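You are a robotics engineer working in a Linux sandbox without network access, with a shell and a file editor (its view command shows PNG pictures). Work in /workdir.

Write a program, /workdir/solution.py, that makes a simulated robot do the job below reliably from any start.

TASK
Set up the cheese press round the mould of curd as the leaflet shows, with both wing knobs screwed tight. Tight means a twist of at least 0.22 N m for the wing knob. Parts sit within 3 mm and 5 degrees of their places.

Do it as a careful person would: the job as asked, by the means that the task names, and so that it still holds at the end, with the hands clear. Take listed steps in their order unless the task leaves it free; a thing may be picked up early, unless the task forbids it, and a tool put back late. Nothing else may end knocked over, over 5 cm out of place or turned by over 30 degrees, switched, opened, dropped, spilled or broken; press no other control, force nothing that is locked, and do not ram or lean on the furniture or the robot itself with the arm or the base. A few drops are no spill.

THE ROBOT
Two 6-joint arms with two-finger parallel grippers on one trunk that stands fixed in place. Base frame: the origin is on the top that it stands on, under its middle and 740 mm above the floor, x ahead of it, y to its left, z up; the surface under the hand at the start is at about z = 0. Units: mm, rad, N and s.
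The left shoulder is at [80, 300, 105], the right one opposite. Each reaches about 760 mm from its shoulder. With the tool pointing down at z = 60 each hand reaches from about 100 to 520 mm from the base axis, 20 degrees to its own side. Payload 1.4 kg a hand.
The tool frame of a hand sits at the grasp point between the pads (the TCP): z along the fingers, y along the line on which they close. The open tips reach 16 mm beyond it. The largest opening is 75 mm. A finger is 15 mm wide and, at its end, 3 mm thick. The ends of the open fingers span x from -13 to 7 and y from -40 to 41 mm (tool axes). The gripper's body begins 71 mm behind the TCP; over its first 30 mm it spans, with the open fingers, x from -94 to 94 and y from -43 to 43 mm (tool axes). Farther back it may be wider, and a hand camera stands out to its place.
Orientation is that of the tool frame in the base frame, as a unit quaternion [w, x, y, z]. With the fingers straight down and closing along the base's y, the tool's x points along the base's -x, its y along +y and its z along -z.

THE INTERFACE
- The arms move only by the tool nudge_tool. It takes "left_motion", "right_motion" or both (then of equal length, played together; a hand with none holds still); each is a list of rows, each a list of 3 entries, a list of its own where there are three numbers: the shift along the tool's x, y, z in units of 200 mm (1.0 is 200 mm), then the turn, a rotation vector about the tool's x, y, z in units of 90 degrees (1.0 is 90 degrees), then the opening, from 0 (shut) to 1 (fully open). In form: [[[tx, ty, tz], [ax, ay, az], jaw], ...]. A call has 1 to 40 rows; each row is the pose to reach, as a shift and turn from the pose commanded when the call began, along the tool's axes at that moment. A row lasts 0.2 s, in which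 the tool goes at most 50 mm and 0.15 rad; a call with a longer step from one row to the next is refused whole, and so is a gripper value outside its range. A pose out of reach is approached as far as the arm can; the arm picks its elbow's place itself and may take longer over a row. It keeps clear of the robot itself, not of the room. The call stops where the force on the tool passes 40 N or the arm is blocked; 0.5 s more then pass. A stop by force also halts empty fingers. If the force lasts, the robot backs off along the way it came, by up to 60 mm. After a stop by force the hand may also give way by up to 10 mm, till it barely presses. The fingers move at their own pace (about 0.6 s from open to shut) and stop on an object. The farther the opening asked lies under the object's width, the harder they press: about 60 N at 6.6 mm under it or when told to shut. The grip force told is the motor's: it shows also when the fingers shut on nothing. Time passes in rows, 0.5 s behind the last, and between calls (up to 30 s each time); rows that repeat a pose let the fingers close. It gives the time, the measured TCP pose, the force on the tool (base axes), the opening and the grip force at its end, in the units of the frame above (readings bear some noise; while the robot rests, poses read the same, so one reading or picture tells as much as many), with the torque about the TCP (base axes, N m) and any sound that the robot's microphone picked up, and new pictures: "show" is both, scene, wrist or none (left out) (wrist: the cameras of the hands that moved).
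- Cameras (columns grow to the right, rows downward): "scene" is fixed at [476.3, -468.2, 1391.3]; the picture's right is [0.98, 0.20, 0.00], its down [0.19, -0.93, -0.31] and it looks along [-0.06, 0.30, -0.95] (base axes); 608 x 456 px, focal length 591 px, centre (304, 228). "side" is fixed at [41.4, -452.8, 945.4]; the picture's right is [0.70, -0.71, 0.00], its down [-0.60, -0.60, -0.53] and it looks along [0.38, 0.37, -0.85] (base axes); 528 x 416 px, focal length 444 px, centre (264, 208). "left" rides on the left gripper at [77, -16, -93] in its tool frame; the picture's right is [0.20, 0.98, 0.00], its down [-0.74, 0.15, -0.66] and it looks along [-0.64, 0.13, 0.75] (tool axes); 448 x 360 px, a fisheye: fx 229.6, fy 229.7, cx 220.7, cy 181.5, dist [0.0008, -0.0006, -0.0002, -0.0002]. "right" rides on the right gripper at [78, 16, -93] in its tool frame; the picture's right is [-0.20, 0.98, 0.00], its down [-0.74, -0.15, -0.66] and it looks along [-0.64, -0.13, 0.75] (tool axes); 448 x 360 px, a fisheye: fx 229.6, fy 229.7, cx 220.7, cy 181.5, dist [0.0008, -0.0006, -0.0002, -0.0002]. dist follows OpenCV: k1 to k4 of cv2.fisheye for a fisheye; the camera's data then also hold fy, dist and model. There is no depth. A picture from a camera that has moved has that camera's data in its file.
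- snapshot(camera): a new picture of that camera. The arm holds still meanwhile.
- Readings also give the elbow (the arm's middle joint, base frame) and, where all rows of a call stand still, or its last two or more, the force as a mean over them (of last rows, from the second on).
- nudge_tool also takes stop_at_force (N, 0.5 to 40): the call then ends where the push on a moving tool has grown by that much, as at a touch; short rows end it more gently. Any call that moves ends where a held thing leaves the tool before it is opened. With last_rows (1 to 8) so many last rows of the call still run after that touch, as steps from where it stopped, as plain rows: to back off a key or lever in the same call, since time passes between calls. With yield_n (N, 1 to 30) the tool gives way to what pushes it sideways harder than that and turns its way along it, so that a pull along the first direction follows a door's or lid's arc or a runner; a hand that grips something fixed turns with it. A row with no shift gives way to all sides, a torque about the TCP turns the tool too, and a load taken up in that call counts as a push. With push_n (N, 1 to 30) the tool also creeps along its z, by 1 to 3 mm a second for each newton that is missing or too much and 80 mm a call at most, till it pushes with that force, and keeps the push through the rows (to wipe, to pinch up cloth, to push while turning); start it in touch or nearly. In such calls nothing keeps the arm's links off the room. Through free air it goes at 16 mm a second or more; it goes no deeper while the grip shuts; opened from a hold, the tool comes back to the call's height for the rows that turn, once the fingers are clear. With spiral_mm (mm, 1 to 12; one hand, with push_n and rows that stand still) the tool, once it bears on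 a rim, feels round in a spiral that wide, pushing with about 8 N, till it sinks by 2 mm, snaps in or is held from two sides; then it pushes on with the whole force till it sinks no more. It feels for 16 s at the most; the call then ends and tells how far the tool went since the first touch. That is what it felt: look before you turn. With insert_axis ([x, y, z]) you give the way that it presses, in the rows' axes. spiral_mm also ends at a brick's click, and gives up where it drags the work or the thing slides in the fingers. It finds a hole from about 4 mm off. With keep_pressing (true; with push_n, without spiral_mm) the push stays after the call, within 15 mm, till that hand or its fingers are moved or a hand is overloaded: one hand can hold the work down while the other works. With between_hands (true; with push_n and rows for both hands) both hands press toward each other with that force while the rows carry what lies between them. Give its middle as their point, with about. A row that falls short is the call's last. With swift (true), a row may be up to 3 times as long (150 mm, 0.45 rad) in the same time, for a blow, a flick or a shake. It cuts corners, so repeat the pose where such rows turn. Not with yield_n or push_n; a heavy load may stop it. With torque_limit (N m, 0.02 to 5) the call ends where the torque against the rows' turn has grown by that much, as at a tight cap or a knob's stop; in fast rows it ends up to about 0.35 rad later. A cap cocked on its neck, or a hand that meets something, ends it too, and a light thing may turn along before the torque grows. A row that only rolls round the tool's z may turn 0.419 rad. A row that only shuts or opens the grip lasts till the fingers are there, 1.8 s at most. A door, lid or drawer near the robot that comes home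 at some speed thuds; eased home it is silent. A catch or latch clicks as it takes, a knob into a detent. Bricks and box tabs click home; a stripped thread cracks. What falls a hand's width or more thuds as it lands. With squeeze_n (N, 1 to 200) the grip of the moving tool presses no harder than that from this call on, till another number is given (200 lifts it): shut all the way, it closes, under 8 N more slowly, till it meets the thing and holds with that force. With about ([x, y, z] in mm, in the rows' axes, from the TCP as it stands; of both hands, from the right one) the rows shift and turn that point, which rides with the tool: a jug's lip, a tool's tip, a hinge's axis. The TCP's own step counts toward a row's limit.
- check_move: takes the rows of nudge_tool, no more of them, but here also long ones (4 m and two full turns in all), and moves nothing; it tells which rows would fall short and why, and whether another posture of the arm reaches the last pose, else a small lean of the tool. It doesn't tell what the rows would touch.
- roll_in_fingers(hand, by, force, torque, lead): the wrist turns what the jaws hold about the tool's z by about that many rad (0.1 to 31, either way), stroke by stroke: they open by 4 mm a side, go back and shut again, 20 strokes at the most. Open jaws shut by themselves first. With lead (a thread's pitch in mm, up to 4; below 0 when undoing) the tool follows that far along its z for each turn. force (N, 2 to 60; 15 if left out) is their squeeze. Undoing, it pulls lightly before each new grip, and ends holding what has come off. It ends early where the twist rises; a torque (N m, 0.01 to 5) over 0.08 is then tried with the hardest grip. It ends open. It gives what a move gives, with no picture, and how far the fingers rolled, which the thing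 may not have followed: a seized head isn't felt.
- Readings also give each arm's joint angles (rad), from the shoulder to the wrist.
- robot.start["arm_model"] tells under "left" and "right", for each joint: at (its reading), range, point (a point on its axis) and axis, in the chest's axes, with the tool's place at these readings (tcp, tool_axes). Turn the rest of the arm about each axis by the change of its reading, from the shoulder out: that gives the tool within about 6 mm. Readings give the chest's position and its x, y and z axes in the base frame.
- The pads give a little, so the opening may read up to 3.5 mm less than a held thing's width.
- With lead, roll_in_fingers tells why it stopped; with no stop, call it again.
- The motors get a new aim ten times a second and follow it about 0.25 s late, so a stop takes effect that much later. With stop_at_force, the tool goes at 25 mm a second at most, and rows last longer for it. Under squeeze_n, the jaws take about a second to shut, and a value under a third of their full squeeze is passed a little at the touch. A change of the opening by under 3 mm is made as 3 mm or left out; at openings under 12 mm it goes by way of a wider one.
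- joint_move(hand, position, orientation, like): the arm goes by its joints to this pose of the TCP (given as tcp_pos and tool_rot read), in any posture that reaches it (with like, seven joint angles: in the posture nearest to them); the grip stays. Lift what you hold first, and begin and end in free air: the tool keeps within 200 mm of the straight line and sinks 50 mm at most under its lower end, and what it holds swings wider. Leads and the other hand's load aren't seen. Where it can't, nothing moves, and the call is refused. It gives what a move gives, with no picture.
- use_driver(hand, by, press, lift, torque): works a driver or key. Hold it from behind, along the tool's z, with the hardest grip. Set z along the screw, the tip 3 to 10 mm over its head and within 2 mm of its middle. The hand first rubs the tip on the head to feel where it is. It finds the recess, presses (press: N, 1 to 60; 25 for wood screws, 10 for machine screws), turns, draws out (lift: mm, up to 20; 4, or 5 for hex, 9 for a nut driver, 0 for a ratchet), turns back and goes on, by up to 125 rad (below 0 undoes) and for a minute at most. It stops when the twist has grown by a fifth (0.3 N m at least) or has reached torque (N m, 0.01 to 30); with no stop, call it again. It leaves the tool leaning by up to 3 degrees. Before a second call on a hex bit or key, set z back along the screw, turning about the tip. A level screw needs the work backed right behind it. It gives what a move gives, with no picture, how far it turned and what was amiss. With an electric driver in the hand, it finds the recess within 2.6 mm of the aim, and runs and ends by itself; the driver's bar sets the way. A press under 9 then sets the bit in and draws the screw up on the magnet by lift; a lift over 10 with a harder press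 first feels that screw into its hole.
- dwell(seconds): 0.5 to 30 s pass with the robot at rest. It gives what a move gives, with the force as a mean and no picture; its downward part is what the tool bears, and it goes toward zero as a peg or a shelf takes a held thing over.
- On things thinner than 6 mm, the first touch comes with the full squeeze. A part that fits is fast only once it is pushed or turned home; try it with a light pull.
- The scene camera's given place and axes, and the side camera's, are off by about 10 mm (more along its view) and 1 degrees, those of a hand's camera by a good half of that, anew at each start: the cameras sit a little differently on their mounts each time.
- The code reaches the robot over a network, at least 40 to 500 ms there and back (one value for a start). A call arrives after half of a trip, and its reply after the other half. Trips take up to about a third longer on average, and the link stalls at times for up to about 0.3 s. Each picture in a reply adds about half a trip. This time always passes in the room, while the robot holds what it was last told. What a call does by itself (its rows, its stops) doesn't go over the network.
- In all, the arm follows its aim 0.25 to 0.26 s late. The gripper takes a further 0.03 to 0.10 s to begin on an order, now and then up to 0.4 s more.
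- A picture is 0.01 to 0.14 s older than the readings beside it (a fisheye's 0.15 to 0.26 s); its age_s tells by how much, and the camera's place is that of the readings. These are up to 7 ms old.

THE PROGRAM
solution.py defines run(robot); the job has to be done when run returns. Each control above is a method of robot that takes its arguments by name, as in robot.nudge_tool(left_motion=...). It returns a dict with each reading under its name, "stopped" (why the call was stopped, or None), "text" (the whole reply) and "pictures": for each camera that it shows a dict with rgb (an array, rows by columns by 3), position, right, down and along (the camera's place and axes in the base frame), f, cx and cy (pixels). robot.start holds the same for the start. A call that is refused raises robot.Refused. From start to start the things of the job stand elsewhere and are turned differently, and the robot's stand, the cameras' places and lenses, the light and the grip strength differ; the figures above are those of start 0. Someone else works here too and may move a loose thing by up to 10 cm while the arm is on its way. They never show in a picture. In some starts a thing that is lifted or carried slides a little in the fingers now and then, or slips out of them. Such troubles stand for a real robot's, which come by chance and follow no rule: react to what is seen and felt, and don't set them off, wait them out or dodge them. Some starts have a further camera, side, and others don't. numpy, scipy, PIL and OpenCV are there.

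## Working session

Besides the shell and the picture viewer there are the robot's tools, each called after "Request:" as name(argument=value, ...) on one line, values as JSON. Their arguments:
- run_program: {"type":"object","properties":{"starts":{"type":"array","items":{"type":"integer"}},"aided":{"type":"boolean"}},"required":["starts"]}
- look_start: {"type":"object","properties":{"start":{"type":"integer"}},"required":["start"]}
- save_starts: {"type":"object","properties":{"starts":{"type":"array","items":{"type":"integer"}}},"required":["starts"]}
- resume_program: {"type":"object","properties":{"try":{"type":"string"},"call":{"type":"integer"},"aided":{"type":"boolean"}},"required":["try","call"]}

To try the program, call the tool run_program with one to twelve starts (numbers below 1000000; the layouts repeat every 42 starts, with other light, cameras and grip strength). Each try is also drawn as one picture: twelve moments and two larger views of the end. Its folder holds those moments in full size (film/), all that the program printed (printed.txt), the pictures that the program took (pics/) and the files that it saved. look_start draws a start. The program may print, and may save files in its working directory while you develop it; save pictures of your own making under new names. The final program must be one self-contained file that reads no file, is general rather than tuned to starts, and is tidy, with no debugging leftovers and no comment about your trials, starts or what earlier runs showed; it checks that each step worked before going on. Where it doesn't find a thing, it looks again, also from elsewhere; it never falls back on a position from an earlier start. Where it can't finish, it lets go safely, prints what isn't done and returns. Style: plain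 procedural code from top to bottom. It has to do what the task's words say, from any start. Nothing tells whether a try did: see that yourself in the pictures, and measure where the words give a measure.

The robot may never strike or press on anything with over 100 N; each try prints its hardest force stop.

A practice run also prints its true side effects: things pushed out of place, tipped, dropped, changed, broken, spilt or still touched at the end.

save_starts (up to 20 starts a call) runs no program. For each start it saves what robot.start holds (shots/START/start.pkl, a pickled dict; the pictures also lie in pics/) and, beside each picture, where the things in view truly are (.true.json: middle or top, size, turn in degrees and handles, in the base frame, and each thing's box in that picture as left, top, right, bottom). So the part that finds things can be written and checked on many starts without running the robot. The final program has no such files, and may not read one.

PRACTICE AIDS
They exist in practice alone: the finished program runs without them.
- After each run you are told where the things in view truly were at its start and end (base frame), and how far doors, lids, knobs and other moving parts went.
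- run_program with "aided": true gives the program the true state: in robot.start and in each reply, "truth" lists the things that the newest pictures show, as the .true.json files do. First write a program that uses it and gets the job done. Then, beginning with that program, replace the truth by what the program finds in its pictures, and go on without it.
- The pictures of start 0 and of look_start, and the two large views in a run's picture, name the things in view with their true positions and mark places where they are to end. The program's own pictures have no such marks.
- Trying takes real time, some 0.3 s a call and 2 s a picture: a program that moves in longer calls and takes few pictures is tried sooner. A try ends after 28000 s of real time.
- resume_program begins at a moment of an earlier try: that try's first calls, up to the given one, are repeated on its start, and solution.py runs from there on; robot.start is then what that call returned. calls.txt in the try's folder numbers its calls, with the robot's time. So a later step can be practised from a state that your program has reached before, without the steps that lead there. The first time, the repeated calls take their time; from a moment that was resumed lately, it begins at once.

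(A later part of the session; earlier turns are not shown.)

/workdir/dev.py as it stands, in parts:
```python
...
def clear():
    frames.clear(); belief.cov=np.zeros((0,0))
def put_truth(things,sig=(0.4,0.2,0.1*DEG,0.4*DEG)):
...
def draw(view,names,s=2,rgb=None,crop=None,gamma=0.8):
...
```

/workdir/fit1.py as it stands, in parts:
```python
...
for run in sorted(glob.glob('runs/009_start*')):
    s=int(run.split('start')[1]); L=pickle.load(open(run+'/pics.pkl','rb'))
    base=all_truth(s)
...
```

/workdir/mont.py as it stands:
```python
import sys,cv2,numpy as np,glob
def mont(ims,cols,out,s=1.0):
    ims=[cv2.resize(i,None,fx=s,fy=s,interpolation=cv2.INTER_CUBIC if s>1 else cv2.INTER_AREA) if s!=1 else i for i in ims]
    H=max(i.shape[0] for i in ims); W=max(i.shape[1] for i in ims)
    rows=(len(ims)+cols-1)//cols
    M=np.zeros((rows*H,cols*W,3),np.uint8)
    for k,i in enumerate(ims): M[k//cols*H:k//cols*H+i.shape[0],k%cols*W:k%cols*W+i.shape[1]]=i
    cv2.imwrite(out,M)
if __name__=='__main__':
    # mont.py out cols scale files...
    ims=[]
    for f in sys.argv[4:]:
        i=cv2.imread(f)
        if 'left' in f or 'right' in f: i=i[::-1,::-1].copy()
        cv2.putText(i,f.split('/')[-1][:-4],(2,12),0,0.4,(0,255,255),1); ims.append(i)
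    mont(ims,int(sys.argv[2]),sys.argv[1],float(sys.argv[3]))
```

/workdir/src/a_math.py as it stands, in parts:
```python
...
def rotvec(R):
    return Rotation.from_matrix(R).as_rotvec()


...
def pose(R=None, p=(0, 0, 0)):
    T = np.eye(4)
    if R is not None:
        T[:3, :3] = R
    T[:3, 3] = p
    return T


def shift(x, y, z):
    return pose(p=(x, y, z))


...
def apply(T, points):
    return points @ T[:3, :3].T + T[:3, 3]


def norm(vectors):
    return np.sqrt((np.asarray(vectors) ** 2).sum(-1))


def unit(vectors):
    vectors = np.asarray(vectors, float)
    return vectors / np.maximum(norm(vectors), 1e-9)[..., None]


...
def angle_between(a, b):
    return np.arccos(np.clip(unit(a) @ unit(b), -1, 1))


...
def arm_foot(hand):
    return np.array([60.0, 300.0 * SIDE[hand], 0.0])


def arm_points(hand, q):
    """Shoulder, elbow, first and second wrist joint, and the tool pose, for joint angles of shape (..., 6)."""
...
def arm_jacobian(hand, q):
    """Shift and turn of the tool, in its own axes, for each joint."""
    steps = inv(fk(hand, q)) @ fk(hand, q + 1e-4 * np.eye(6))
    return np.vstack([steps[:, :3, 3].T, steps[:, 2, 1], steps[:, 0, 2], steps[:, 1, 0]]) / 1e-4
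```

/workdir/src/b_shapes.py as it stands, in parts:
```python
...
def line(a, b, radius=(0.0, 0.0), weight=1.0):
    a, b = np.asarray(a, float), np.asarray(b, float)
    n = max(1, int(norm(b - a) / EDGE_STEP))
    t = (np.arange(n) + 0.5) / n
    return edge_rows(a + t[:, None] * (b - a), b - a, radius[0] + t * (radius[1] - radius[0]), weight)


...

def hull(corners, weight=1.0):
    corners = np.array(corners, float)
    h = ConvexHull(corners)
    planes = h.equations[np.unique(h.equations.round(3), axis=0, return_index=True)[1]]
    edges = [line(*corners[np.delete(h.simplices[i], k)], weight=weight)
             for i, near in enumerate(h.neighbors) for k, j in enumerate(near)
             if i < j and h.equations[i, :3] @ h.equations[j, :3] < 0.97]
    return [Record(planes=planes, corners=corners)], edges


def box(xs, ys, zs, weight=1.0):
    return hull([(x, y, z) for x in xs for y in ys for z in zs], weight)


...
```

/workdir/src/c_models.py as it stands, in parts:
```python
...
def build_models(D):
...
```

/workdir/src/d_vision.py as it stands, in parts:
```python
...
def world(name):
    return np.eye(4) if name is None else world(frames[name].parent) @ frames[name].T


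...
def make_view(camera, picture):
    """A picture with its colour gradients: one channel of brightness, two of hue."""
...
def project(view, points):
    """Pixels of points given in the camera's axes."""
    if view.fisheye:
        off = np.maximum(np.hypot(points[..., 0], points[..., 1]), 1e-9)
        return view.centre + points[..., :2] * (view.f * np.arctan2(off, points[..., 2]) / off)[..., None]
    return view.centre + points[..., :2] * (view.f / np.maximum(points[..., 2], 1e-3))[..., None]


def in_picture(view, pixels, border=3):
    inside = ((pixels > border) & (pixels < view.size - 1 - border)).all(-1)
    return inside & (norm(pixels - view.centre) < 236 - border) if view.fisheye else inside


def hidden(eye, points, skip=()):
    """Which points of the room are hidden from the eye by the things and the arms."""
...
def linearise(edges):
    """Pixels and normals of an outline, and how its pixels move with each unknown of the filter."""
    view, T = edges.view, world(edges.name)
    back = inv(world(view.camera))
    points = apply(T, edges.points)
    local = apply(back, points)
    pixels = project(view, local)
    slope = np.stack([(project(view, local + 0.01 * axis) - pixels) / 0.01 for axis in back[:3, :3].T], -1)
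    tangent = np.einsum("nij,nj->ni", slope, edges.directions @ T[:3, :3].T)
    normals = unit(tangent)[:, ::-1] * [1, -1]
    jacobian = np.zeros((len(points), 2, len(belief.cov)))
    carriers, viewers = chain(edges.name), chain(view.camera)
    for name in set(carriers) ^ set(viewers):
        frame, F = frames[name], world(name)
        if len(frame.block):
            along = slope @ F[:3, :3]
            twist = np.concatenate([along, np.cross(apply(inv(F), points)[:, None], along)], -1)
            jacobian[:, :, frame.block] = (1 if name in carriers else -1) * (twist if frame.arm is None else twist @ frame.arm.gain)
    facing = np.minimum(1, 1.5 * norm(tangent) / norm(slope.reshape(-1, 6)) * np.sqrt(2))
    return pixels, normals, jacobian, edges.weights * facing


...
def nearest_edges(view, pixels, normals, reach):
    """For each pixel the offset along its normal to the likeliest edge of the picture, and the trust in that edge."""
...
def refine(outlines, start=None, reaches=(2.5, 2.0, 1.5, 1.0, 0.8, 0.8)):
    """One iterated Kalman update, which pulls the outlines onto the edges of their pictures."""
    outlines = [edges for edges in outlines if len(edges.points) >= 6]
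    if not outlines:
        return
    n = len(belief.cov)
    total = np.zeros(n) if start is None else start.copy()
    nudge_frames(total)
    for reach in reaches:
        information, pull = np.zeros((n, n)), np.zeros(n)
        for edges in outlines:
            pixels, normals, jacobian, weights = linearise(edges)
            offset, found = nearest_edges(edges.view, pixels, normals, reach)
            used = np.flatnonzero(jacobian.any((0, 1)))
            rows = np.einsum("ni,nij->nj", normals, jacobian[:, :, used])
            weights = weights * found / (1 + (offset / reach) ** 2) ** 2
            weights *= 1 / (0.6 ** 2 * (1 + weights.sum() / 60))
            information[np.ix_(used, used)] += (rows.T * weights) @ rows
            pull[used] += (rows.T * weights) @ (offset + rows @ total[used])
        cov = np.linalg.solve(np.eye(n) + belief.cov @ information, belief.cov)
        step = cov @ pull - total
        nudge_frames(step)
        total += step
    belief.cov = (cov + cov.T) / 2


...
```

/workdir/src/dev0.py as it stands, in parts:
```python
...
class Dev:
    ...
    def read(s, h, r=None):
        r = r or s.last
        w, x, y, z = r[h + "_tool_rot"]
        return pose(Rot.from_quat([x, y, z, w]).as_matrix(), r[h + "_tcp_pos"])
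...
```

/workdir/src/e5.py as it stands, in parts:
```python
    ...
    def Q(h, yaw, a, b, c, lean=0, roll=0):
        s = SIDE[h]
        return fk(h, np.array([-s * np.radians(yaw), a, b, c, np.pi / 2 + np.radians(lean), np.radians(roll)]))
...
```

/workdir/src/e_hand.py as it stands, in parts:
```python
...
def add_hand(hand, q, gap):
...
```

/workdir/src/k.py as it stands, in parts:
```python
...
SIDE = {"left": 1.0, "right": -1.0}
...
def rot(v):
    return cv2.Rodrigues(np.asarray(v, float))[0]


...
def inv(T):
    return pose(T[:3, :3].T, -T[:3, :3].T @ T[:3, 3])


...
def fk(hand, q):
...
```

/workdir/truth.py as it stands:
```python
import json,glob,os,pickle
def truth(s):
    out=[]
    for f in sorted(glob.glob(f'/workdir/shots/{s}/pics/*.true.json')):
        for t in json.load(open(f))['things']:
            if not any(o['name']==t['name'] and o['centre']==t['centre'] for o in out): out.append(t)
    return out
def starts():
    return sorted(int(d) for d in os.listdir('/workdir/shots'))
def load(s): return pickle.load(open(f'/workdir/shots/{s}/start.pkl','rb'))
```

```bash
cd /workdir && cat > fit2.py <<'EOF'
from dev import *
from scipy.optimize import least_squares
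F=[f for f in pickle.load(open('fit1.pkl','rb')) if f['n']>350 and f['sc']>0.43]
def torques(h,q):
    sh,el,kn,wr,T=arm_points(h,q)
    # point masses
    pts=[((sh+el)/2,1.47),((el+kn)/2,0.98),((kn+wr)/2,0.87),(apply(T,np.array([-44,0,-110.])),0.75)]
    out=unit((sh-arm_foot(h))*[1,1,0]); side=np.cross(UP,out)
    g=np.array([0,0,-9.81e-3]); s=SIDE[h]
    tau=np.zeros(6)
    for j,(o,first) in enumerate(((sh,0),(el,1),(kn,2)),1):
        tau[j]=sum(m*np.cross(p-o,g)@side for p,m in pts[first:])
    J=arm_jacobian(h,q)
    for j in(4,5):
        ax=T[:3,:3]@J[3:,j]; tau[j]=0.75*np.cross(pts[3][0]-wr,g)@ax
    return tau
def fit(G,flex,back,mount=True,pr=False):
    h=G[0]['h']
    tau=np.array([torques(h,f['q']) for f in G]); dr=np.array([np.sign(f['cmd']-f['q']) for f in G])
    def res(x):
        r=[]
        M=pose(rot(x[9:12]*DEG),x[6:9])
        for f,t,d in zip(G,tau,dr):
            dq=x[:6]+x[12:18]*t*flex+x[18:24]*d*back
            given=inv(fk(h,f['q']))@f['given']
            E=inv(fk(h,f['q']+dq*DEG)@given@M)@f['C']
            r+=list(E[:3,3]/1.0)+list(rotvec(E[:3,:3])/DEG/0.2)
        return np.r_[r,x[:6]/3,x[6:9]/6,x[9:12]/0.7,x[12:18]/1,x[18:24]/1]
    o=least_squares(res,np.zeros(24),loss='soft_l1',f_scale=2)
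    r=o.fun[:-24].reshape(-1,6)*[1,1,1,.2,.2,.2]
    return o.x,r,tau
for s in sorted({f['s'] for f in F}):
  for h in SIDE:
    G=[f for f in F if f['s']==s and f['h']==h]
    if len(G)<7: continue
    print('==',s,h,len(G))
    for flex,back in((0,0),(1,0),(1,1)):
        x,r,tau=fit(G,flex,back)
        print(flex,back,'rms',r.std(0),'off',x[:6],'mnt',x[6:12],*(['flex',x[12:18]] if flex else []),*(['back',x[18:24]] if back else []))
print(tau)
EOF
OMP_NUM_THREADS=1 python3 fit2.py
```

```text
== 0 left 12
0 0 rms [5.   3.18 1.32 0.48 0.23 0.39] off [ 0.94 -2.57  2.92 -3.09  2.29  2.36] mnt [-8.48  7.75 -7.5   0.08 -0.58 -0.48]
1 0 rms [4.93 2.97 1.32 0.41 0.28 0.34] off [ 0.98 -2.57 -1.32 -2.81  2.2   2.37] mnt [-8.13  6.3  -5.93  0.12 -0.47 -0.41] flex [-0.   -0.    0.72  0.48  0.81  0.  ]
1 1 rms [4.94 2.94 1.39 0.38 0.26 0.29] off [ 1.   -2.59 -1.17 -2.66  2.25  2.34] mnt [-8.24  6.52 -5.78  0.17 -0.46 -0.38] flex [-0.   -0.02  0.7   0.08  0.47  0.  ] back [-0.12  0.07 -0.01 -0.19 -0.17 -0.09]
== 0 right 9
0 0 rms [2.51 3.36 1.2  0.33 0.2  0.47] off [-0.39  1.61 -1.07  1.52 -1.07 -0.83] mnt [ 0.83  2.26  9.2  -0.42  0.24  0.1 ]
1 0 rms [2.4  3.46 0.79 0.31 0.22 0.4 ] off [-0.37  1.69 -1.62  1.7  -1.12 -0.83] mnt [ 0.72  0.8  10.75 -0.33  0.2   0.08] flex [ 0.   -0.02  0.    0.67  1.28  0.  ]
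1 1 rms [2.53 3.31 0.88 0.23 0.25 0.23] off [-0.29  2.   -0.77  1.94 -1.12 -0.84] mnt [ 0.49  0.01 10.74 -0.34  0.08 -0.03] flex [ 0.   -0.06 -0.22  0.6   0.65 -0.  ] back [-0.17  0.01  0.14 -0.13 -0.3  -0.1 ]
== 1 left 12
0 0 rms [4.4  3.75 2.1  0.52 0.43 0.56] off [-0.63  0.95  2.86 -2.8  -1.33 -1.52] mnt [ -0.05  10.46 -20.36  -0.16  -0.27  -0.06]
1 0 rms [4.34 3.72 1.84 0.56 0.45 0.53] off [-0.67  0.68  5.58 -3.05 -1.38 -1.56] mnt [ -0.21  10.7  -20.72  -0.16  -0.24  -0.02] flex [ 0.    0.06 -0.51  0.41 -0.    0.  ]
1 1 rms [4.09 3.57 2.02 0.58 0.38 0.36] off [-0.6   0.62  3.26 -2.17 -1.4  -1.89] mnt [ -0.29   8.79 -18.58  -0.25  -0.17   0.08] flex [-0.    0.12 -0.21  0.18 -0.14  0.  ] back [-0.11 -0.2  -0.12 -0.17 -0.13 -0.54]
== 1 right 7
0 0 rms [1.92 2.36 0.79 0.26 0.23 0.67] off [-0.16  0.62  0.52 -0.82 -1.41  2.72] mnt [ 1.93  1.1  -0.37 -0.19 -0.35 -0.2 ]
1 0 rms [1.59 2.08 0.51 0.09 0.27 0.57] off [-0.09  0.79 -4.   -0.62 -1.82  2.72] mnt [ 1.21 -1.09  1.1   0.   -0.71 -0.44] flex [ 0.   -0.02  0.73  0.92  0.91  0.  ]
1 1 rms [1.4  1.66 0.29 0.11 0.22 0.28] off [-0.33  1.4  -1.55  0.52 -1.93  2.54] mnt [ 2.11 -3.64  4.61 -0.33 -0.96 -0.65] flex [-0.   -0.12  0.02  1.28  0.51  0.  ] back [-0.33  0.15  0.39 -0.05 -0.42 -0.33]
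== 2 left 11
0 0 rms [4.16 2.47 1.66 0.34 0.64 0.61] off [ 0.15 -0.24  2.47 -2.86  1.12  1.71] mnt [-7.59 11.3  -1.56  0.13 -0.15 -0.09]
1 0 rms [4.05 2.42 1.57 0.36 0.63 0.57] off [ 0.18 -0.35 -0.51 -2.47  1.12  1.76] mnt [-7.56  9.94  0.29  0.2  -0.15 -0.1 ] flex [0.   0.   0.49 0.27 1.63 0.  ]
1 1 rms [4.08 2.11 1.79 0.3  0.5  0.33] off [ 0.21 -0.6  -0.67 -2.13  1.19  1.7 ] mnt [-8.38  9.97  1.68  0.17 -0.04  0.02] flex [-0.    0.04  0.5  -0.03  0.52 -0.  ] back [-0.4  -0.08 -0.13 -0.17 -0.54 -0.42]
== 2 right 11
0 0 rms [2.15 2.29 0.94 0.37 0.39 0.43] off [ 0.36  0.53  1.24 -1.08  0.37 -0.14] mnt [ 4.44  1.25 -2.89  0.16  0.43  0.21]
1 0 rms [2.11 2.23 1.08 0.32 0.36 0.37] off [ 0.3   1.25 -1.24 -0.65  0.28 -0.24] mnt [ 4.52 -0.73 -1.16  0.16  0.36  0.15] flex [-0.   -0.14  0.35  0.56  0.36  0.  ]
1 1 rms [2.18 2.08 1.12 0.24 0.25 0.32] off [ 0.34  1.15 -0.64 -0.66  0.22 -0.12] mnt [ 4.22 -1.28 -1.26  0.17  0.28  0.1 ] flex [-0.   -0.08  0.2   0.8   0.3  -0.  ] back [-0.23 -0.2   0.01  0.02 -0.1  -0.21]
== 4 left 12
0 0 rms [2.51 2.28 1.33 0.41 0.26 0.4 ] off [ 0.2  -0.8   1.83 -2.33 -0.44 -1.48] mnt [ -1.17   5.87 -12.26   0.08  -0.28  -0.07]
1 0 rms [2.5  2.3  1.3  0.4  0.26 0.39] off [ 0.21 -0.36  1.82 -2.22 -0.4  -1.49] mnt [ -1.08   5.27 -12.08   0.05  -0.31  -0.1 ] flex [-0.   -0.08 -0.04  0.18  0.23  0.  ]
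1 1 rms [2.4  2.38 1.41 0.31 0.21 0.26] off [ 0.19 -0.35  2.17 -1.95 -0.42 -1.54] mnt [ -1.66   6.11 -11.6   -0.03  -0.28  -0.04] flex [-0.   -0.11 -0.06 -0.43  0.35  0.  ] back [-0.26  0.13  0.03 -0.28 -0.16 -0.19]
== 4 right 7
0 0 rms [4.11 3.69 1.24 0.44 0.33 0.44] off [-0.16  2.08 -0.25  1.45 -0.14 -2.48] mnt [ 1.56 -2.42 10.7   0.05 -0.07 -0.28]
1 0 rms [4.29 3.32 1.18 0.32 0.36 0.31] off [-0.06  2.17 -1.16  1.36 -0.37 -2.43] mnt [ 0.94 -4.34 10.74  0.11 -0.29 -0.45] flex [-0.    0.05  0.03  1.11  0.06  0.  ]
1 1 rms [3.22 3.11 0.76 0.3  0.29 0.37] off [-0.04  1.32 -2.31  1.2  -0.59 -2.4 ] mnt [ 0.74 -1.87 10.69  0.11 -0.52 -0.66] flex [-0.    0.13  0.45  0.54  0.34  0.  ] back [-0.56  0.08 -0.27 -0.05 -0.04  0.25]
== 5 left 11
0 0 rms [6.37 6.6  4.96 0.75 0.59 0.86] off [-0.08 -3.82  6.55 -6.87 -0.7   3.95] mnt [-1.43  8.6  -6.88  0.01 -0.21 -0.28]
1 0 rms [6.31 6.69 4.79 0.7  0.65 0.77] off [-0.09 -3.39  0.49 -6.08 -0.92  3.94] mnt [-1.39  5.6  -3.49  0.03 -0.02 -0.12] flex [-0.   -0.12  0.99  0.53  1.31  0.  ]
1 1 rms [6.31 6.41 4.28 0.6  0.42 0.46] off [-0.1  -4.29 -0.68 -5.4  -0.89  3.53] mnt [-2.1   5.21 -1.13 -0.3   0.   -0.09] flex [-0.    0.08  1.16  0.51  0.69 -0.  ] back [-0.73 -0.42 -0.31  0.03 -0.58 -0.62]
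== 5 right 9
0 0 rms [3.05 5.58 1.9  0.79 0.54 0.98] off [ 1.31  0.5   3.14 -3.36  2.05 -0.02] mnt [  3.69   1.02 -12.26  -0.17   0.59   0.33]
1 0 rms [2.6  6.2  1.55 0.64 0.54 0.86] off [ 1.35  2.4  -6.2  -2.09  1.85  0.01] mnt [ 3.37 -2.38 -7.45 -0.31  0.4   0.2 ] flex [ 0.   -0.43  1.57  0.62  0.1   0.  ]
1 1 rms [3.31 5.26 1.2  0.74 0.4  0.98] off [ 0.97  1.91 -3.7  -1.82  1.73 -0.06] mnt [ 5.54 -4.07 -7.16 -0.72  0.23 -0.01] flex [ 0.   -0.23  0.98  0.84  0.23  0.  ] back [-0.44 -0.13  0.01  0.22 -0.14 -0.45]
== 6 left 12
0 0 rms [4.07 2.86 2.44 0.44 0.43 0.65] off [-0.51  1.7  -0.51  0.72 -2.   -3.93] mnt [ -0.81   4.01 -11.4    0.07  -0.04   0.27]
1 0 rms [4.07 2.8  2.18 0.45 0.42 0.6 ] off [-0.59  2.1  -0.89  1.12 -2.07 -4.01] mnt [-0.78  1.77 -9.58  0.03 -0.    0.32] flex [ 0.   -0.06 -0.08  0.72 -0.05  0.  ]
1 1 rms [3.97 2.75 2.27 0.46 0.43 0.36] off [-0.57  2.29 -3.87  1.48 -2.12 -4.48] mnt [-0.61  1.02 -9.03 -0.04  0.06  0.37] flex [-0.   -0.07  0.42  0.59  0.32  0.  ] back [ 0.04 -0.02 -0.16 -0.05  0.13 -0.64]
== 6 right 7
0 0 rms [2.99 6.96 2.97 0.45 0.36 0.26] off [ 1.43 -1.04  4.76 -9.38  0.31  0.03] mnt [  5.87  10.76 -23.65   0.6   -0.19  -0.4 ]
1 0 rms [2.95 7.07 3.05 0.38 0.37 0.26] off [ 1.48 -0.19 -1.27 -8.94  0.26  0.06] mnt [  5.65   9.32 -22.63   0.59  -0.23  -0.42] flex [-0.   -0.21  1.09  0.01  0.21  0.  ]
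1 1 rms [2.88 6.99 3.14 0.33 0.33 0.24] off [ 1.12  0.87 -0.2  -8.92 -0.14 -0.09] mnt [  7.12   8.64 -23.69   0.51  -0.48  -0.74] flex [-0.   -0.35  0.82  0.71 -0.16  0.  ] back [ 0.06  0.3   0.66 -0.3  -0.11 -0.23]
[[ 0.    4.76  5.24  0.08  0.    0.  ]
 [ 0.    4.23  5.23  0.06  0.01 -0.  ]
 [ 0.    2.5   4.87  0.63  0.    0.  ]
 [ 0.    2.88  4.87  0.64 -0.02 -0.  ]
 [ 0.    4.31  4.89  0.62  0.1   0.  ]
 [ 0.    6.54  5.66  0.98 -0.02 -0.  ]
 [ 0.    4.59  5.12 -0.1  -0.    0.  ]]
```

```bash
cd /workdir && cat > fit2.py <<'EOF'
from dev import *
from scipy.optimize import least_squares
F=[f for f in pickle.load(open('fit1.pkl','rb')) if f['n']>650 and f['sc']>0.45]
def jac_full(h,q):
    # columns of tool twist (tool axes) for generic errors
    T=fk(h,q); sh,el,kn,wr,_=arm_points(h,q); R=T[:3,:3]; p=T[:3,3]
    J=arm_jacobian(h,q)*DEG
    def tw(ax,o): return np.r_[R.T@np.cross(ax,p-o),R.T@ax]*DEG
    def tr(ax): return np.r_[R.T@ax,0,0,0]
    out=unit((sh-arm_foot(h))*[1,1,0]); side=np.cross(UP,out)
    c={}
    c['off']=(J,2.0)
    c['gain']=(J*(q-[0,0.5,1.3,0.8,1.57,0]),1.0)
    c['sin1']=(np.hstack([J*np.sin(q),J*np.cos(q)]),0.8)
    c['sin2']=(np.hstack([J*np.sin(2*q),J*np.cos(2*q)]),0.5)
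    c['sin4']=(np.hstack([J*np.sin(4*q),J*np.cos(4*q)]),0.4)
    c['foot']=(np.array([tr(a) for a in np.eye(3)]).T,4.0)
    c['tilt']=(np.array([tw(a,arm_foot(h)) for a in np.eye(3)[:2]]).T,0.5)
    c['len']=(np.array([tr(unit(el-sh)),tr(unit(kn-el)),tr(unit(wr-kn)),tr(out),tr(side)]).T,3.0)
    c['twist']=(np.array([tw(out,sh),tw(unit(el-sh),el),tw(unit(kn-el),kn),tw(unit(wr-kn),wr)]).T,0.7)
    pts=[((sh+el)/2,1.47),((el+kn)/2,0.98),((kn+wr)/2,0.87),(apply(T,np.array([-44,0,-110.])),0.75)]
    g=np.array([0,0,-9.81e-3]); tau=np.zeros(6)
    for j,(o,first) in enumerate(((sh,0),(el,1),(kn,2)),1): tau[j]=sum(m*np.cross(pp-o,g)@side for pp,m in pts[first:])
    for j in(4,5): tau[j]=0.75*np.cross(pts[3][0]-wr,g)@(R@J[3:,j]/DEG)
    c['flex']=(J*tau*[0,0.2,0.2,1,1,1],1.0)
    c['gback']=(J*np.tanh(tau/0.03),0.5)
    c['toolp']=(np.eye(6)[:,:3],5.0); c['toolr']=(np.eye(6)[:,3:]*DEG,1.0)
    return c,J
def adj(T):
    R,p=T[:3,:3],T[:3,3]; S=np.array([[0,-p[2],p[1]],[p[2],0,-p[0]],[-p[1],p[0],0]])
    return np.block([[R,S@R],[np.zeros((3,3)),R]])
groups=[]
for s in sorted({f['s'] for f in F}):
  for h in SIDE:
    G=[f for f in F if f['s']==s and f['h']==h]
    if len(G)<6: continue
    cols={};y=[];Js=[]
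    for f in G:
        c,J=jac_full(h,f['q']); c['back']=(J*np.sign(f['cmd']-f['q']),0.3)
        A=adj(inv(f['given'])@fk(h,f['q'])); E=inv(f['given'])@f['C']
        y.append(np.r_[E[:3,3],rotvec(E[:3,:3])]); Js.append(A@J)
        for k,(M,sg) in c.items(): cols.setdefault(k,[]).append(A@M*sg)
    n=len(G); K={k:np.vstack(v)@np.vstack(v).T for k,v in cols.items()}
    from scipy.linalg import block_diag
    K['jnoise']=block_diag(*[J@J.T*0.2**2 for J in Js]); K['pnoise']=np.diag(np.tile([1,1,1,0,0,0.],n)); K['rnoise']=np.diag(np.tile([0,0,0,1,1,1.],n))*(0.2*DEG)**2
    groups.append((np.concatenate(y),K))
keys=list(groups[0][1])
from scipy.optimize import minimize
def nll(w):
    t=0;g=np.zeros(len(w))
    for y,K in groups:
        C=sum(np.exp(2*a)*K[k] for a,k in zip(w,keys)); Ci=np.linalg.inv(C); al=Ci@y
        t+=0.5*y@al+0.5*np.linalg.slogdet(C)[1]
        g+=[np.exp(2*a)*((Ci*K[k]).sum()-al@K[k]@al) for a,k in zip(w,keys)]
    return t,g
o=minimize(nll,np.zeros(len(keys)),jac=True,method='L-BFGS-B',bounds=[(-5,3)]*len(keys))
print(o.fun,len(groups))
for k,a in zip(keys,o.x):
    w=o.x.copy(); w[keys.index(k)]=-5
    print(k,round(np.exp(a),2),'drop cost',round(nll(w)[0]-o.fun,1))
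EOF
OMP_NUM_THREADS=1 python3 fit2.py
```

```text
-679.2085112587112 12
off 0.69 drop cost 613.1
gain 0.39 drop cost 16.2
sin1 0.01 drop cost -0.0
sin2 0.01 drop cost 0.0
sin4 0.01 drop cost 0.0
foot 1.49 drop cost 59.1
tilt 0.65 drop cost 4.1
len 0.01 drop cost 0.0
twist 0.01 drop cost 0.0
flex 0.01 drop cost 0.0
gback 0.41 drop cost 2.2
toolp 1.17 drop cost 92.9
toolr 0.2 drop cost 1.1
back 0.26 drop cost 0.9
jnoise 0.01 drop cost 0.0
pnoise 2.57 drop cost 1608272.4
rnoise 2.12 drop cost 875532.5
```

```bash
cd /workdir && python3 - <<'EOF'
s=open('fit2.py').read()
s=s.replace("    groups.append(","""    Ts=[fk(h,f['q']) for f in G]; P=np.array([T[:3,3] for T in Ts]); Q=np.array([f['q'] for f in G])
    Bt=[(adj(inv(f['given'])@pose(None,T[:3,3])))for f,T in zip(G,Ts)]
    for ell in(100,250,600):
        k=np.exp(-0.5*(norm(P[:,None]-P)/ell)**2)
        K['gpT%d'%ell]=np.block([[k[i,j]*9*Bt[i][:,:3]@Bt[j][:,:3].T for j in range(n)] for i in range(n)])
        K['gpR%d'%ell]=np.block([[k[i,j]*(0.5*DEG)**2*Bt[i][:,3:]@Bt[j][:,3:].T for j in range(n)] for i in range(n)])
    for ell in(0.5,1.2):
        k=np.exp(-0.5*(norm(Q[:,None]-Q)/ell)**2)
        K['qT%g'%ell]=np.block([[k[i,j]*9*Bt[i][:,:3]@Bt[j][:,:3].T for j in range(n)] for i in range(n)])
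        K['qR%g'%ell]=np.block([[k[i,j]*(0.5*DEG)**2*Bt[i][:,3:]@Bt[j][:,3:].T for j in range(n)] for i in range(n)])
        K['qJ%g'%ell]=np.block([[k[i,j]*(0.5)**2*Js[i]@Js[j].T for j in range(n)] for i in range(n)])
    V=[adj(shift(0,0,300))[:,3:]*0.2*DEG]*n; K['vis']=block_diag(*[v@v.T for v in V])
    K['tcpr']=block_diag(*[(0.5*DEG)**2*b[:,3:]@b[:,3:].T for b in Bt])
    groups.append(""")
open('fit2.py','w').write(s)
EOF
OMP_NUM_THREADS=1 python3 fit2.py | awk '$2>0.02'
```

```text
-785.6971749825643 12
off 0.69 drop cost 867.5
gain 0.32 drop cost 5.6
foot 1.51 drop cost 77.0
tilt 0.55 drop cost 3.8
gback 0.22 drop cost 1.2
toolp 1.1 drop cost 142.4
back 0.32 drop cost 5.5
jnoise 0.36 drop cost 7.4
qT0.5 0.55 drop cost 191.8
qR1.2 0.39 drop cost 0.9
qJ1.2 0.15 drop cost 0.2
vis 2.1 drop cost 1091.1
```

```bash
cd /workdir && cat > fit3.py <<'EOF'
from dev import *
import dev
# Gauss-Newton on model dimensions, with a free camera pose per picture and intrinsics per camera
F=[f for f in pickle.load(open('fit1.pkl','rb')) if f['n']>350 and f['sc']>0.43]
_L={}
def pic(f):
    if f['run'] not in _L: _L.clear(); _L[f['run']]=pickle.load(open(f['run']+'/pics.pkl','rb'))
    return _L[f['run']][f['i']]['pic']
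def epts(edges,eye):
    centre, direction, radius = edges[:, :3], edges[:, 3:6], edges[:, 6:7]
    to_eye = eye - centre
    to_eye -= direction * (to_eye * direction).sum(1, keepdims=True)
    sine = np.minimum(np.abs(radius) / np.maximum(norm(to_eye), 1e-6)[:, None], 1)
    return centre + radius * np.sqrt(1 - sine ** 2) * np.cross(direction, unit(to_eye)) + np.abs(radius) * sine * unit(to_eye)
def derivs(D,keys):
    M=build_models(D); out={k:[] for k in M}
    for j,key in enumerate(keys):
        for e in(0.004,-0.004,0.001):
            M2=build_models({**D,key:D[key]+e})
            if all(M2[k].edges.shape==M[k].edges.shape and np.abs(M2[k].edges-M[k].edges).max()<0.1 for k in M): break
        else: print('no deriv',key); continue
        for k in M:
            if np.abs(M2[k].edges-M[k].edges).max()>1e-9: out[k].append((j,M2[k].edges,e))
    return M,out
def run(F,keys,reaches,prior=3.0,intr=True,verbose=True):
    cams=sorted({(f.get('s'),f['h']) for f in F}); nk=len(keys); N=nk+4*len(cams); I=np.zeros(4*len(cams)); D0=dict(D)
    for reach in reaches:
        M,dv=derivs(D,keys); MODELS.update(M)
        H=np.zeros((N,N)); g=np.zeros(N); back=[]; tot=[]
        for f in F:
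            clear(); names=f['put']() if 'put' in f else put_truth(f['things']); h=f['h']
            add_hand(h,f['q'],f['gap']); frames[h].T=f['C']@inv(frames[h+' camera'].T); v=make_view(h+' camera',pic(f))
            ci=4*cams.index((f.get('s'),h)); v.f=v.f*(1+I[ci]*0.01); v.centre=v.centre+I[ci+1:ci+3]
            C=f['C']; Hp=np.zeros((N+6,N+6)); gp=np.zeros(N+6)
            for nme in names:
                kind=frames[nme].kind; T=world(nme); A=inv(C)@T; eye=inv(A)[:3,3]; E=M[kind].edges
                st=max(1,int(round(1.5/(EDGE_STEP*v.f/max(norm(M[kind].middle-eye),40))))); idx=np.arange(0,len(E),st)
                P=epts(E[idx],eye); keep=in_picture(v,project(v,apply(A,P))); 
                if keep.sum()<6: continue
                keep[keep]=~hidden(C[:3,3],apply(T,P[keep])); idx=idx[keep]; P=P[keep]
                if len(idx)<6: continue
                loc=apply(A,P); px=project(v,loc); sl=np.stack([(project(v,loc+0.01*a)-px)/0.01 for a in np.eye(3)],-1)
                tg=np.einsum('nij,nj->ni',sl,E[idx,3:6]@A[:3,:3].T); nr=unit(tg)[:,::-1]*[1,-1]; ns=np.einsum('ni,nij->nj',nr,sl)
                off,fo=nearest_edges(v,px,nr,reach); w=E[idx,7]*fo/(1+(off/reach)**2)**2; w/=0.6**2*(1+w.sum()/100)
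                J=np.zeros((len(idx),N+6)); J[:,N:N+3]=-ns; J[:,N+3:]=-np.cross(loc,ns)
                for j,E2,e in dv[kind]: J[:,j]=((epts(E2[idx],eye)-P)@A[:3,:3].T*ns).sum(1)/e
                if intr:
                    d=px-v.centre; J[:,nk+ci]=(d*nr).sum(1)*0.01; J[:,nk+ci+1:nk+ci+3]=nr
                    J[:,nk+ci+3]=0
                Hp+=(J.T*w)@J; gp+=(J.T*w)@off; tot.append((kind,np.average(fo*np.exp(-.5*(off/.9)**2),weights=E[idx,7]),np.sqrt(np.average(off**2,weights=w+1e-12))))
            Hi=np.linalg.inv(Hp[N:,N:]+np.diag([.01]*3+[100]*3))
            H+=Hp[:N,:N]-Hp[:N,N:]@Hi@Hp[N:,:N]; g+=gp[:N]-Hp[:N,N:]@Hi@gp[N:]; back.append((Hi,Hp[N:,:N],gp[N:]))
        H[:nk,:nk]+=np.eye(nk)/prior**2; g[:nk]-=np.array([D[k]-D0[k] for k in keys])/prior**2; H[nk:,nk:]+=np.eye(N-nk); g[nk:]-=I
        Cv=np.linalg.inv(H); x=Cv@g
        for k,d in zip(keys,x): D[k]+=1.3*d
        I+=x[nk:]
        for f,(Hi,B,gp) in zip(F,back):
            d=Hi@(gp-B@x); f['C']=f['C']@pose(rot(d[3:]),d[:3])
    MODELS.update(build_models(D))
    print(' '.join(f"{k}={D[k]:.2f}({np.sqrt(Cv[j,j]):.2f})" for j,k in enumerate(keys)))
    print({k:(round(np.mean([t[1] for t in tot if t[0]==k]),2),round(np.mean([t[2] for t in tot if t[0]==k]),2)) for k in sorted({t[0] for t in tot})})
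    if intr: print(I.reshape(-1,4)[:,:3].T)
if __name__=='__main__':
    keys=[k for k in D if not k.startswith('f_')]
    D.update(ringR=63.,ringz=25.)
    run(F,keys,[2,2,1.5,1.5,1,1,1,0.8,0.8])
    pickle.dump(F,open('fit1b.pkl','wb')); json.dump(D,open('D.json','w'))
EOF
time OMP_NUM_THREADS=1 python3 fit3.py
```

```text
Traceback (most recent call last):
  File "/workdir/fit3.py", line 66, in <module>
    run(F,keys,[2,2,1.5,1.5,1,1,1,0.8,0.8])
    ~~~^^^^^^^^^^^^^^^^^^^^^^^^^^^^^^^^^^^^
  File "/workdir/fit3.py", line 28, in run
    M,dv=derivs(D,keys); MODELS.update(M)
         ~~~~~~^^^^^^^^
  File "/workdir/fit3.py", line 20, in derivs
    if all(M2[k].edges.shape==M[k].edges.shape and np.abs(M2[k].edges-M[k].edges).max()<0.1 for k in M): break
       ~~~^^^^^^^^^^^^^^^^^^^^^^^^^^^^^^^^^^^^^^^^^^^^^^^^^^^^^^^^^^^^^^^^^^^^^^^^^^^^^^^^^^^^^^^^^^^^^
  File "/workdir/fit3.py", line 20, in <genexpr>
    if all(M2[k].edges.shape==M[k].edges.shape and np.abs(M2[k].edges-M[k].edges).max()<0.1 for k in M): break
                                                   ~~~~~~~~~~~~~~~~~~~~~~~~~~~~~~~~~~^^
ValueError: zero-size array to reduction operation maximum which has no identity

real	0m0.397s
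user	0m0.323s
sys	0m0.059s
```

```bash
cd /workdir && python3 - <<'EOF'
s=open('src/b_shapes.py').read()
a=s.index('def hull('); b=s.index('def box(')
s=s[:a]+'''def hull(corners, weight=1.0):
    corners = np.array(corners, float)
    planes = ConvexHull(corners).equations
    planes = planes[np.unique(planes.round(3) + 0.0, axis=0, return_index=True)[1]]
    lies_on, edges = np.abs(corners @ planes[:, :3].T + planes[:, 3]) < 1e-3, []
    for i, j in zip(*np.triu_indices(len(corners), 1)):
        normals = planes[lies_on[i] & lies_on[j], :3]
        if len(normals) > 1 and (normals @ normals.T).min() < 0.97:
            edges.append(line(corners[i], corners[j], weight=weight))
    return [Record(planes=planes, corners=corners)], edges


'''+s[b:]
open('src/b_shapes.py','w').write(s)
s=open('fit3.py').read()
s=s.replace("np.abs(M2[k].edges-M[k].edges).max()","np.abs(M2[k].edges-M[k].edges).max(initial=0)")
open('fit3.py','w').write(s)
EOF
time OMP_NUM_THREADS=1 python3 fit3.py
```

```text
no deriv fh
no deriv fbh
no deriv fh
bh=26.24(0.06) ringR=63.00(0.03) ringz=28.11(0.05) ringt=0.05(0.04) rodx=95.12(0.04) rodr=3.71(0.02) colr=6.87(0.13) colz=28.99(0.24) bx=125.09(0.05) by=74.43(0.04) rodtop=221.63(0.17) dishb=57.32(0.03) disht=60.42(0.03) dishh=16.91(0.06) dishw=0.01(0.03) iringR=47.93(0.04) iringz=5.81(0.10) iringt=5.14(0.07) spw=10.64(0.09) spz=15.59(0.24) mr=45.48(0.02) mh=71.45(0.06) mw=4.16(0.03) curd=45.84(0.20) fr=41.83(0.03) fh=6.72(0.06) fbr=21.20(0.03) fbh=35.57(0.07) fpr=6.35(0.11) fph=44.49(0.24) kr=28.17(0.02) kh=24.49(0.06) kb=6.62(0.07) wx=114.98(0.06) wy=15.88(0.02) wh=17.45(0.07) whole=4.43(0.07) mx=115.67(0.05) my=14.77(0.02) mz=8.20(0.05) mhole=4.25(0.06) mmid=4.84(0.08) holex=94.98(0.07) sr=10.58(0.02) sh=35.61(0.06) sb=4.01(0.05) war=13.56(0.02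) wah=2.04(0.05) wab=4.80(0.04) pr=5.26(0.04) phr=8.48(0.04) phz=67.10(0.10) ph=81.57(0.09) hubr=7.89(0.06) hubh=13.88(0.06) hubb=7.80(0.07) wt=2.29(0.06) w0=6.97(0.06) w1=23.58(0.05) wz0=1.21(0.10) wz1=10.46(0.10) wz2=23.51(0.08) wz3=23.60(0.09) pbh=7.06(0.05) sockr=11.58(0.06) sockx=75.21(0.06) socky=28.99(0.09) restx=51.87(0.04) resty=45.92(0.14) restw=4.45(0.04) resth=6.46(0.06) restc=7.64(0.03)
{'base': (np.float64(0.6), np.float64(0.4)), 'block': (np.float64(0.66), np.float64(0.31)), 'board': (np.float64(0.58), np.float64(0.36)), 'dish': (np.float64(0.63), np.float64(0.39)), 'follower': (np.float64(0.66), np.float64(0.3)), 'knob': (np.float64(0.51), np.float64(0.4)), 'metal_bar': (np.float64(0.72), np.float64(0.35)), 'mould': (np.float64(0.76), np.float64(0.29)), 'pin': (np.float64(0.62), np.float64(0.39)), 'rest': (np.float64(0.47), np.float64(0.51)), 'spring': (np.float64(0.71), np.float64(0.4)), 'washer': (np.float64(0.69), np.float64(0.38)), 'wooden_bar': (np.float64(0.63), np.float64(0.35))}
[[-0.03  0.1  -0.29  0.16  0.33  0.03 -0.06 -0.18  0.45  0.27 -0.21  0.08]
 [ 0.33  0.97  1.11  0.75  2.54  1.82 -0.39  1.3   1.02 -0.5   1.71  1.93]
 [-0.46  0.47 -0.23  0.42  0.96 -0.49  0.56  0.2  -0.73 -0.54  0.98  1.09]]
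real	1m1.580s
user	0m59.609s
sys	0m1.948s
```

```bash
cd /workdir && python3 -c "
import truth
for t in truth.truth(4): print({k:v for k,v in t.items() if k not in('box',)})
" && cat > t2.py <<'EOF'
from fit3 import *
F=pickle.load(open('fit1b.pkl','rb')); D.update(json.load(open('D.json'))); MODELS.update(build_models(D))
kinds=sys.argv[1].split(','); ims=[]
for kind in kinds:
    c=[]
    for f in F:
        clear(); names=put_truth(f['things'])
        for n in names:
            if frames[n].kind==kind:
                p=apply(inv(f['C'])@world(n),MODELS[kind].middle)
                if angle_between(p,UP)<0.7 and p[1]>-0.1*p[2]: c.append((norm(p),id(f),f,n))
    c.sort(key=lambda x:x[:2])
    for d,_,f,n in c[:6:2]:
        clear(); names=put_truth(f['things']); h=f['h']; add_hand(h,f['q'],f['gap']); frames[h].T=f['C']@inv(frames[h+' camera'].T); v=make_view(h+' camera',pic(f))
        ctr=project(v,apply(inv(f['C'])@world(n),MODELS[kind].middle)); r=int(MODELS[kind].radius*230/d*1.0+4); s=max(1,int(round(150/r)))
        for nn in([],[n]): ims.append(cv2.resize(draw(v,nn,s,pic(f)['rgb'],(ctr,r)),(300,300)))
mont(ims,6,'v/a.png')
EOF
OMP_NUM_THREADS=1 python3 t2.py base,dish,board,rest,follower
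```

```text
{'name': 'cheese press base', 'centre': [549.0, 174.0, 112.0], 'size': [250.0, 150.0, 224.0], 'yaw': 176.0, 'tilt': 0, 'foot_top_z': [0.0, 224.0]}
{'name': 'whey dish', 'centre': [269.0, 391.0, 11.0], 'size': [120.0, 136.0, 21.0], 'yaw': -16.0, 'tilt': 0, 'foot_top_z': [0.0, 21.0]}
{'name': 'curd mould', 'centre': [108.0, -139.0, 36.0], 'size': [90.0, 90.0, 72.0], 'yaw': 45.0, 'tilt': 0, 'foot_top_z': [0.0, 72.0]}
{'name': 'follower disc', 'centre': [377.0, -104.0, 23.0], 'size': [82.0, 82.0, 45.0], 'yaw': 28.0, 'tilt': 0, 'foot_top_z': [0.0, 45.0]}
{'name': 'pusher block', 'centre': [441.0, 33.0, 13.0], 'size': [56.0, 56.0, 26.0], 'yaw': 0.0, 'tilt': 0, 'foot_top_z': [0.0, 26.0]}
{'name': 'wooden pressing bar', 'centre': [248.0, 87.0, 24.0], 'size': [230.0, 32.0, 19.0], 'yaw': -83.0, 'tilt': 0, 'foot_top_z': [14.0, 33.0]}
{'name': 'gauge pin', 'centre': [456.0, 354.0, 53.0], 'size': [18.0, 18.0, 86.0], 'yaw': -90.0, 'tilt': 0, 'foot_top_z': [10.0, 96.0]}
{'name': 'press spring', 'centre': [395.0, 363.0, 29.0], 'size': [22.0, 22.0, 38.0], 'yaw': -23.0, 'tilt': 0, 'foot_top_z': [10.0, 48.0]}
{'name': 'press spring', 'centre': [520.0, 436.0, 19.0], 'size': [22.0, 22.0, 38.0], 'yaw': 107.0, 'tilt': 0, 'foot_top_z': [0.0, 38.0]}
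{'name': 'metal cross bar', 'centre': [313.0, 94.0, 19.0], 'size': [230.0, 28.0, 10.0], 'yaw': -83.0, 'tilt': 0, 'foot_top_z': [14.0, 24.0]}
{'name': 'nylon washer', 'centre': [399.0, 503.0, 23.0], 'size': [26.0, 26.0, 5.0], 'yaw': -90.0, 'tilt': 0, 'foot_top_z': [20.0, 25.0]}
{'name': 'nylon washer', 'centre': [399.0, 453.0, 23.0], 'size': [26.0, 26.0, 5.0], 'yaw': -90.0, 'tilt': 0, 'foot_top_z': [20.0, 25.0]}
{'name': 'wing knob', 'centre': [127.0, 30.0, 10.0], 'size': [48.0, 19.0, 24.0], 'yaw': 57.0, 'tilt': 90, 'foot_top_z': [0.0, 19.0]}
{'name': 'wing knob', 'centre': [403.0, -303.0, 10.0], 'size': [48.0, 19.0, 24.0], 'yaw': 147.0, 'tilt': 90, 'foot_top_z': [0.0, 19.0]}
{'name': 'leaflet', 'centre': [638.0, -222.0, 133.0], 'size': [420.0, 193.0, 265.0], 'yaw': -84.0, 'tilt': 0, 'foot_top_z': [0.0, 265.0]}
{'name': 'peg board', 'centre': [427.0, 429.0, 18.0], 'size': [200.0, 110.0, 35.0], 'yaw': -90.0, 'tilt': 0, 'foot_top_z': [0.0, 35.0]}
```

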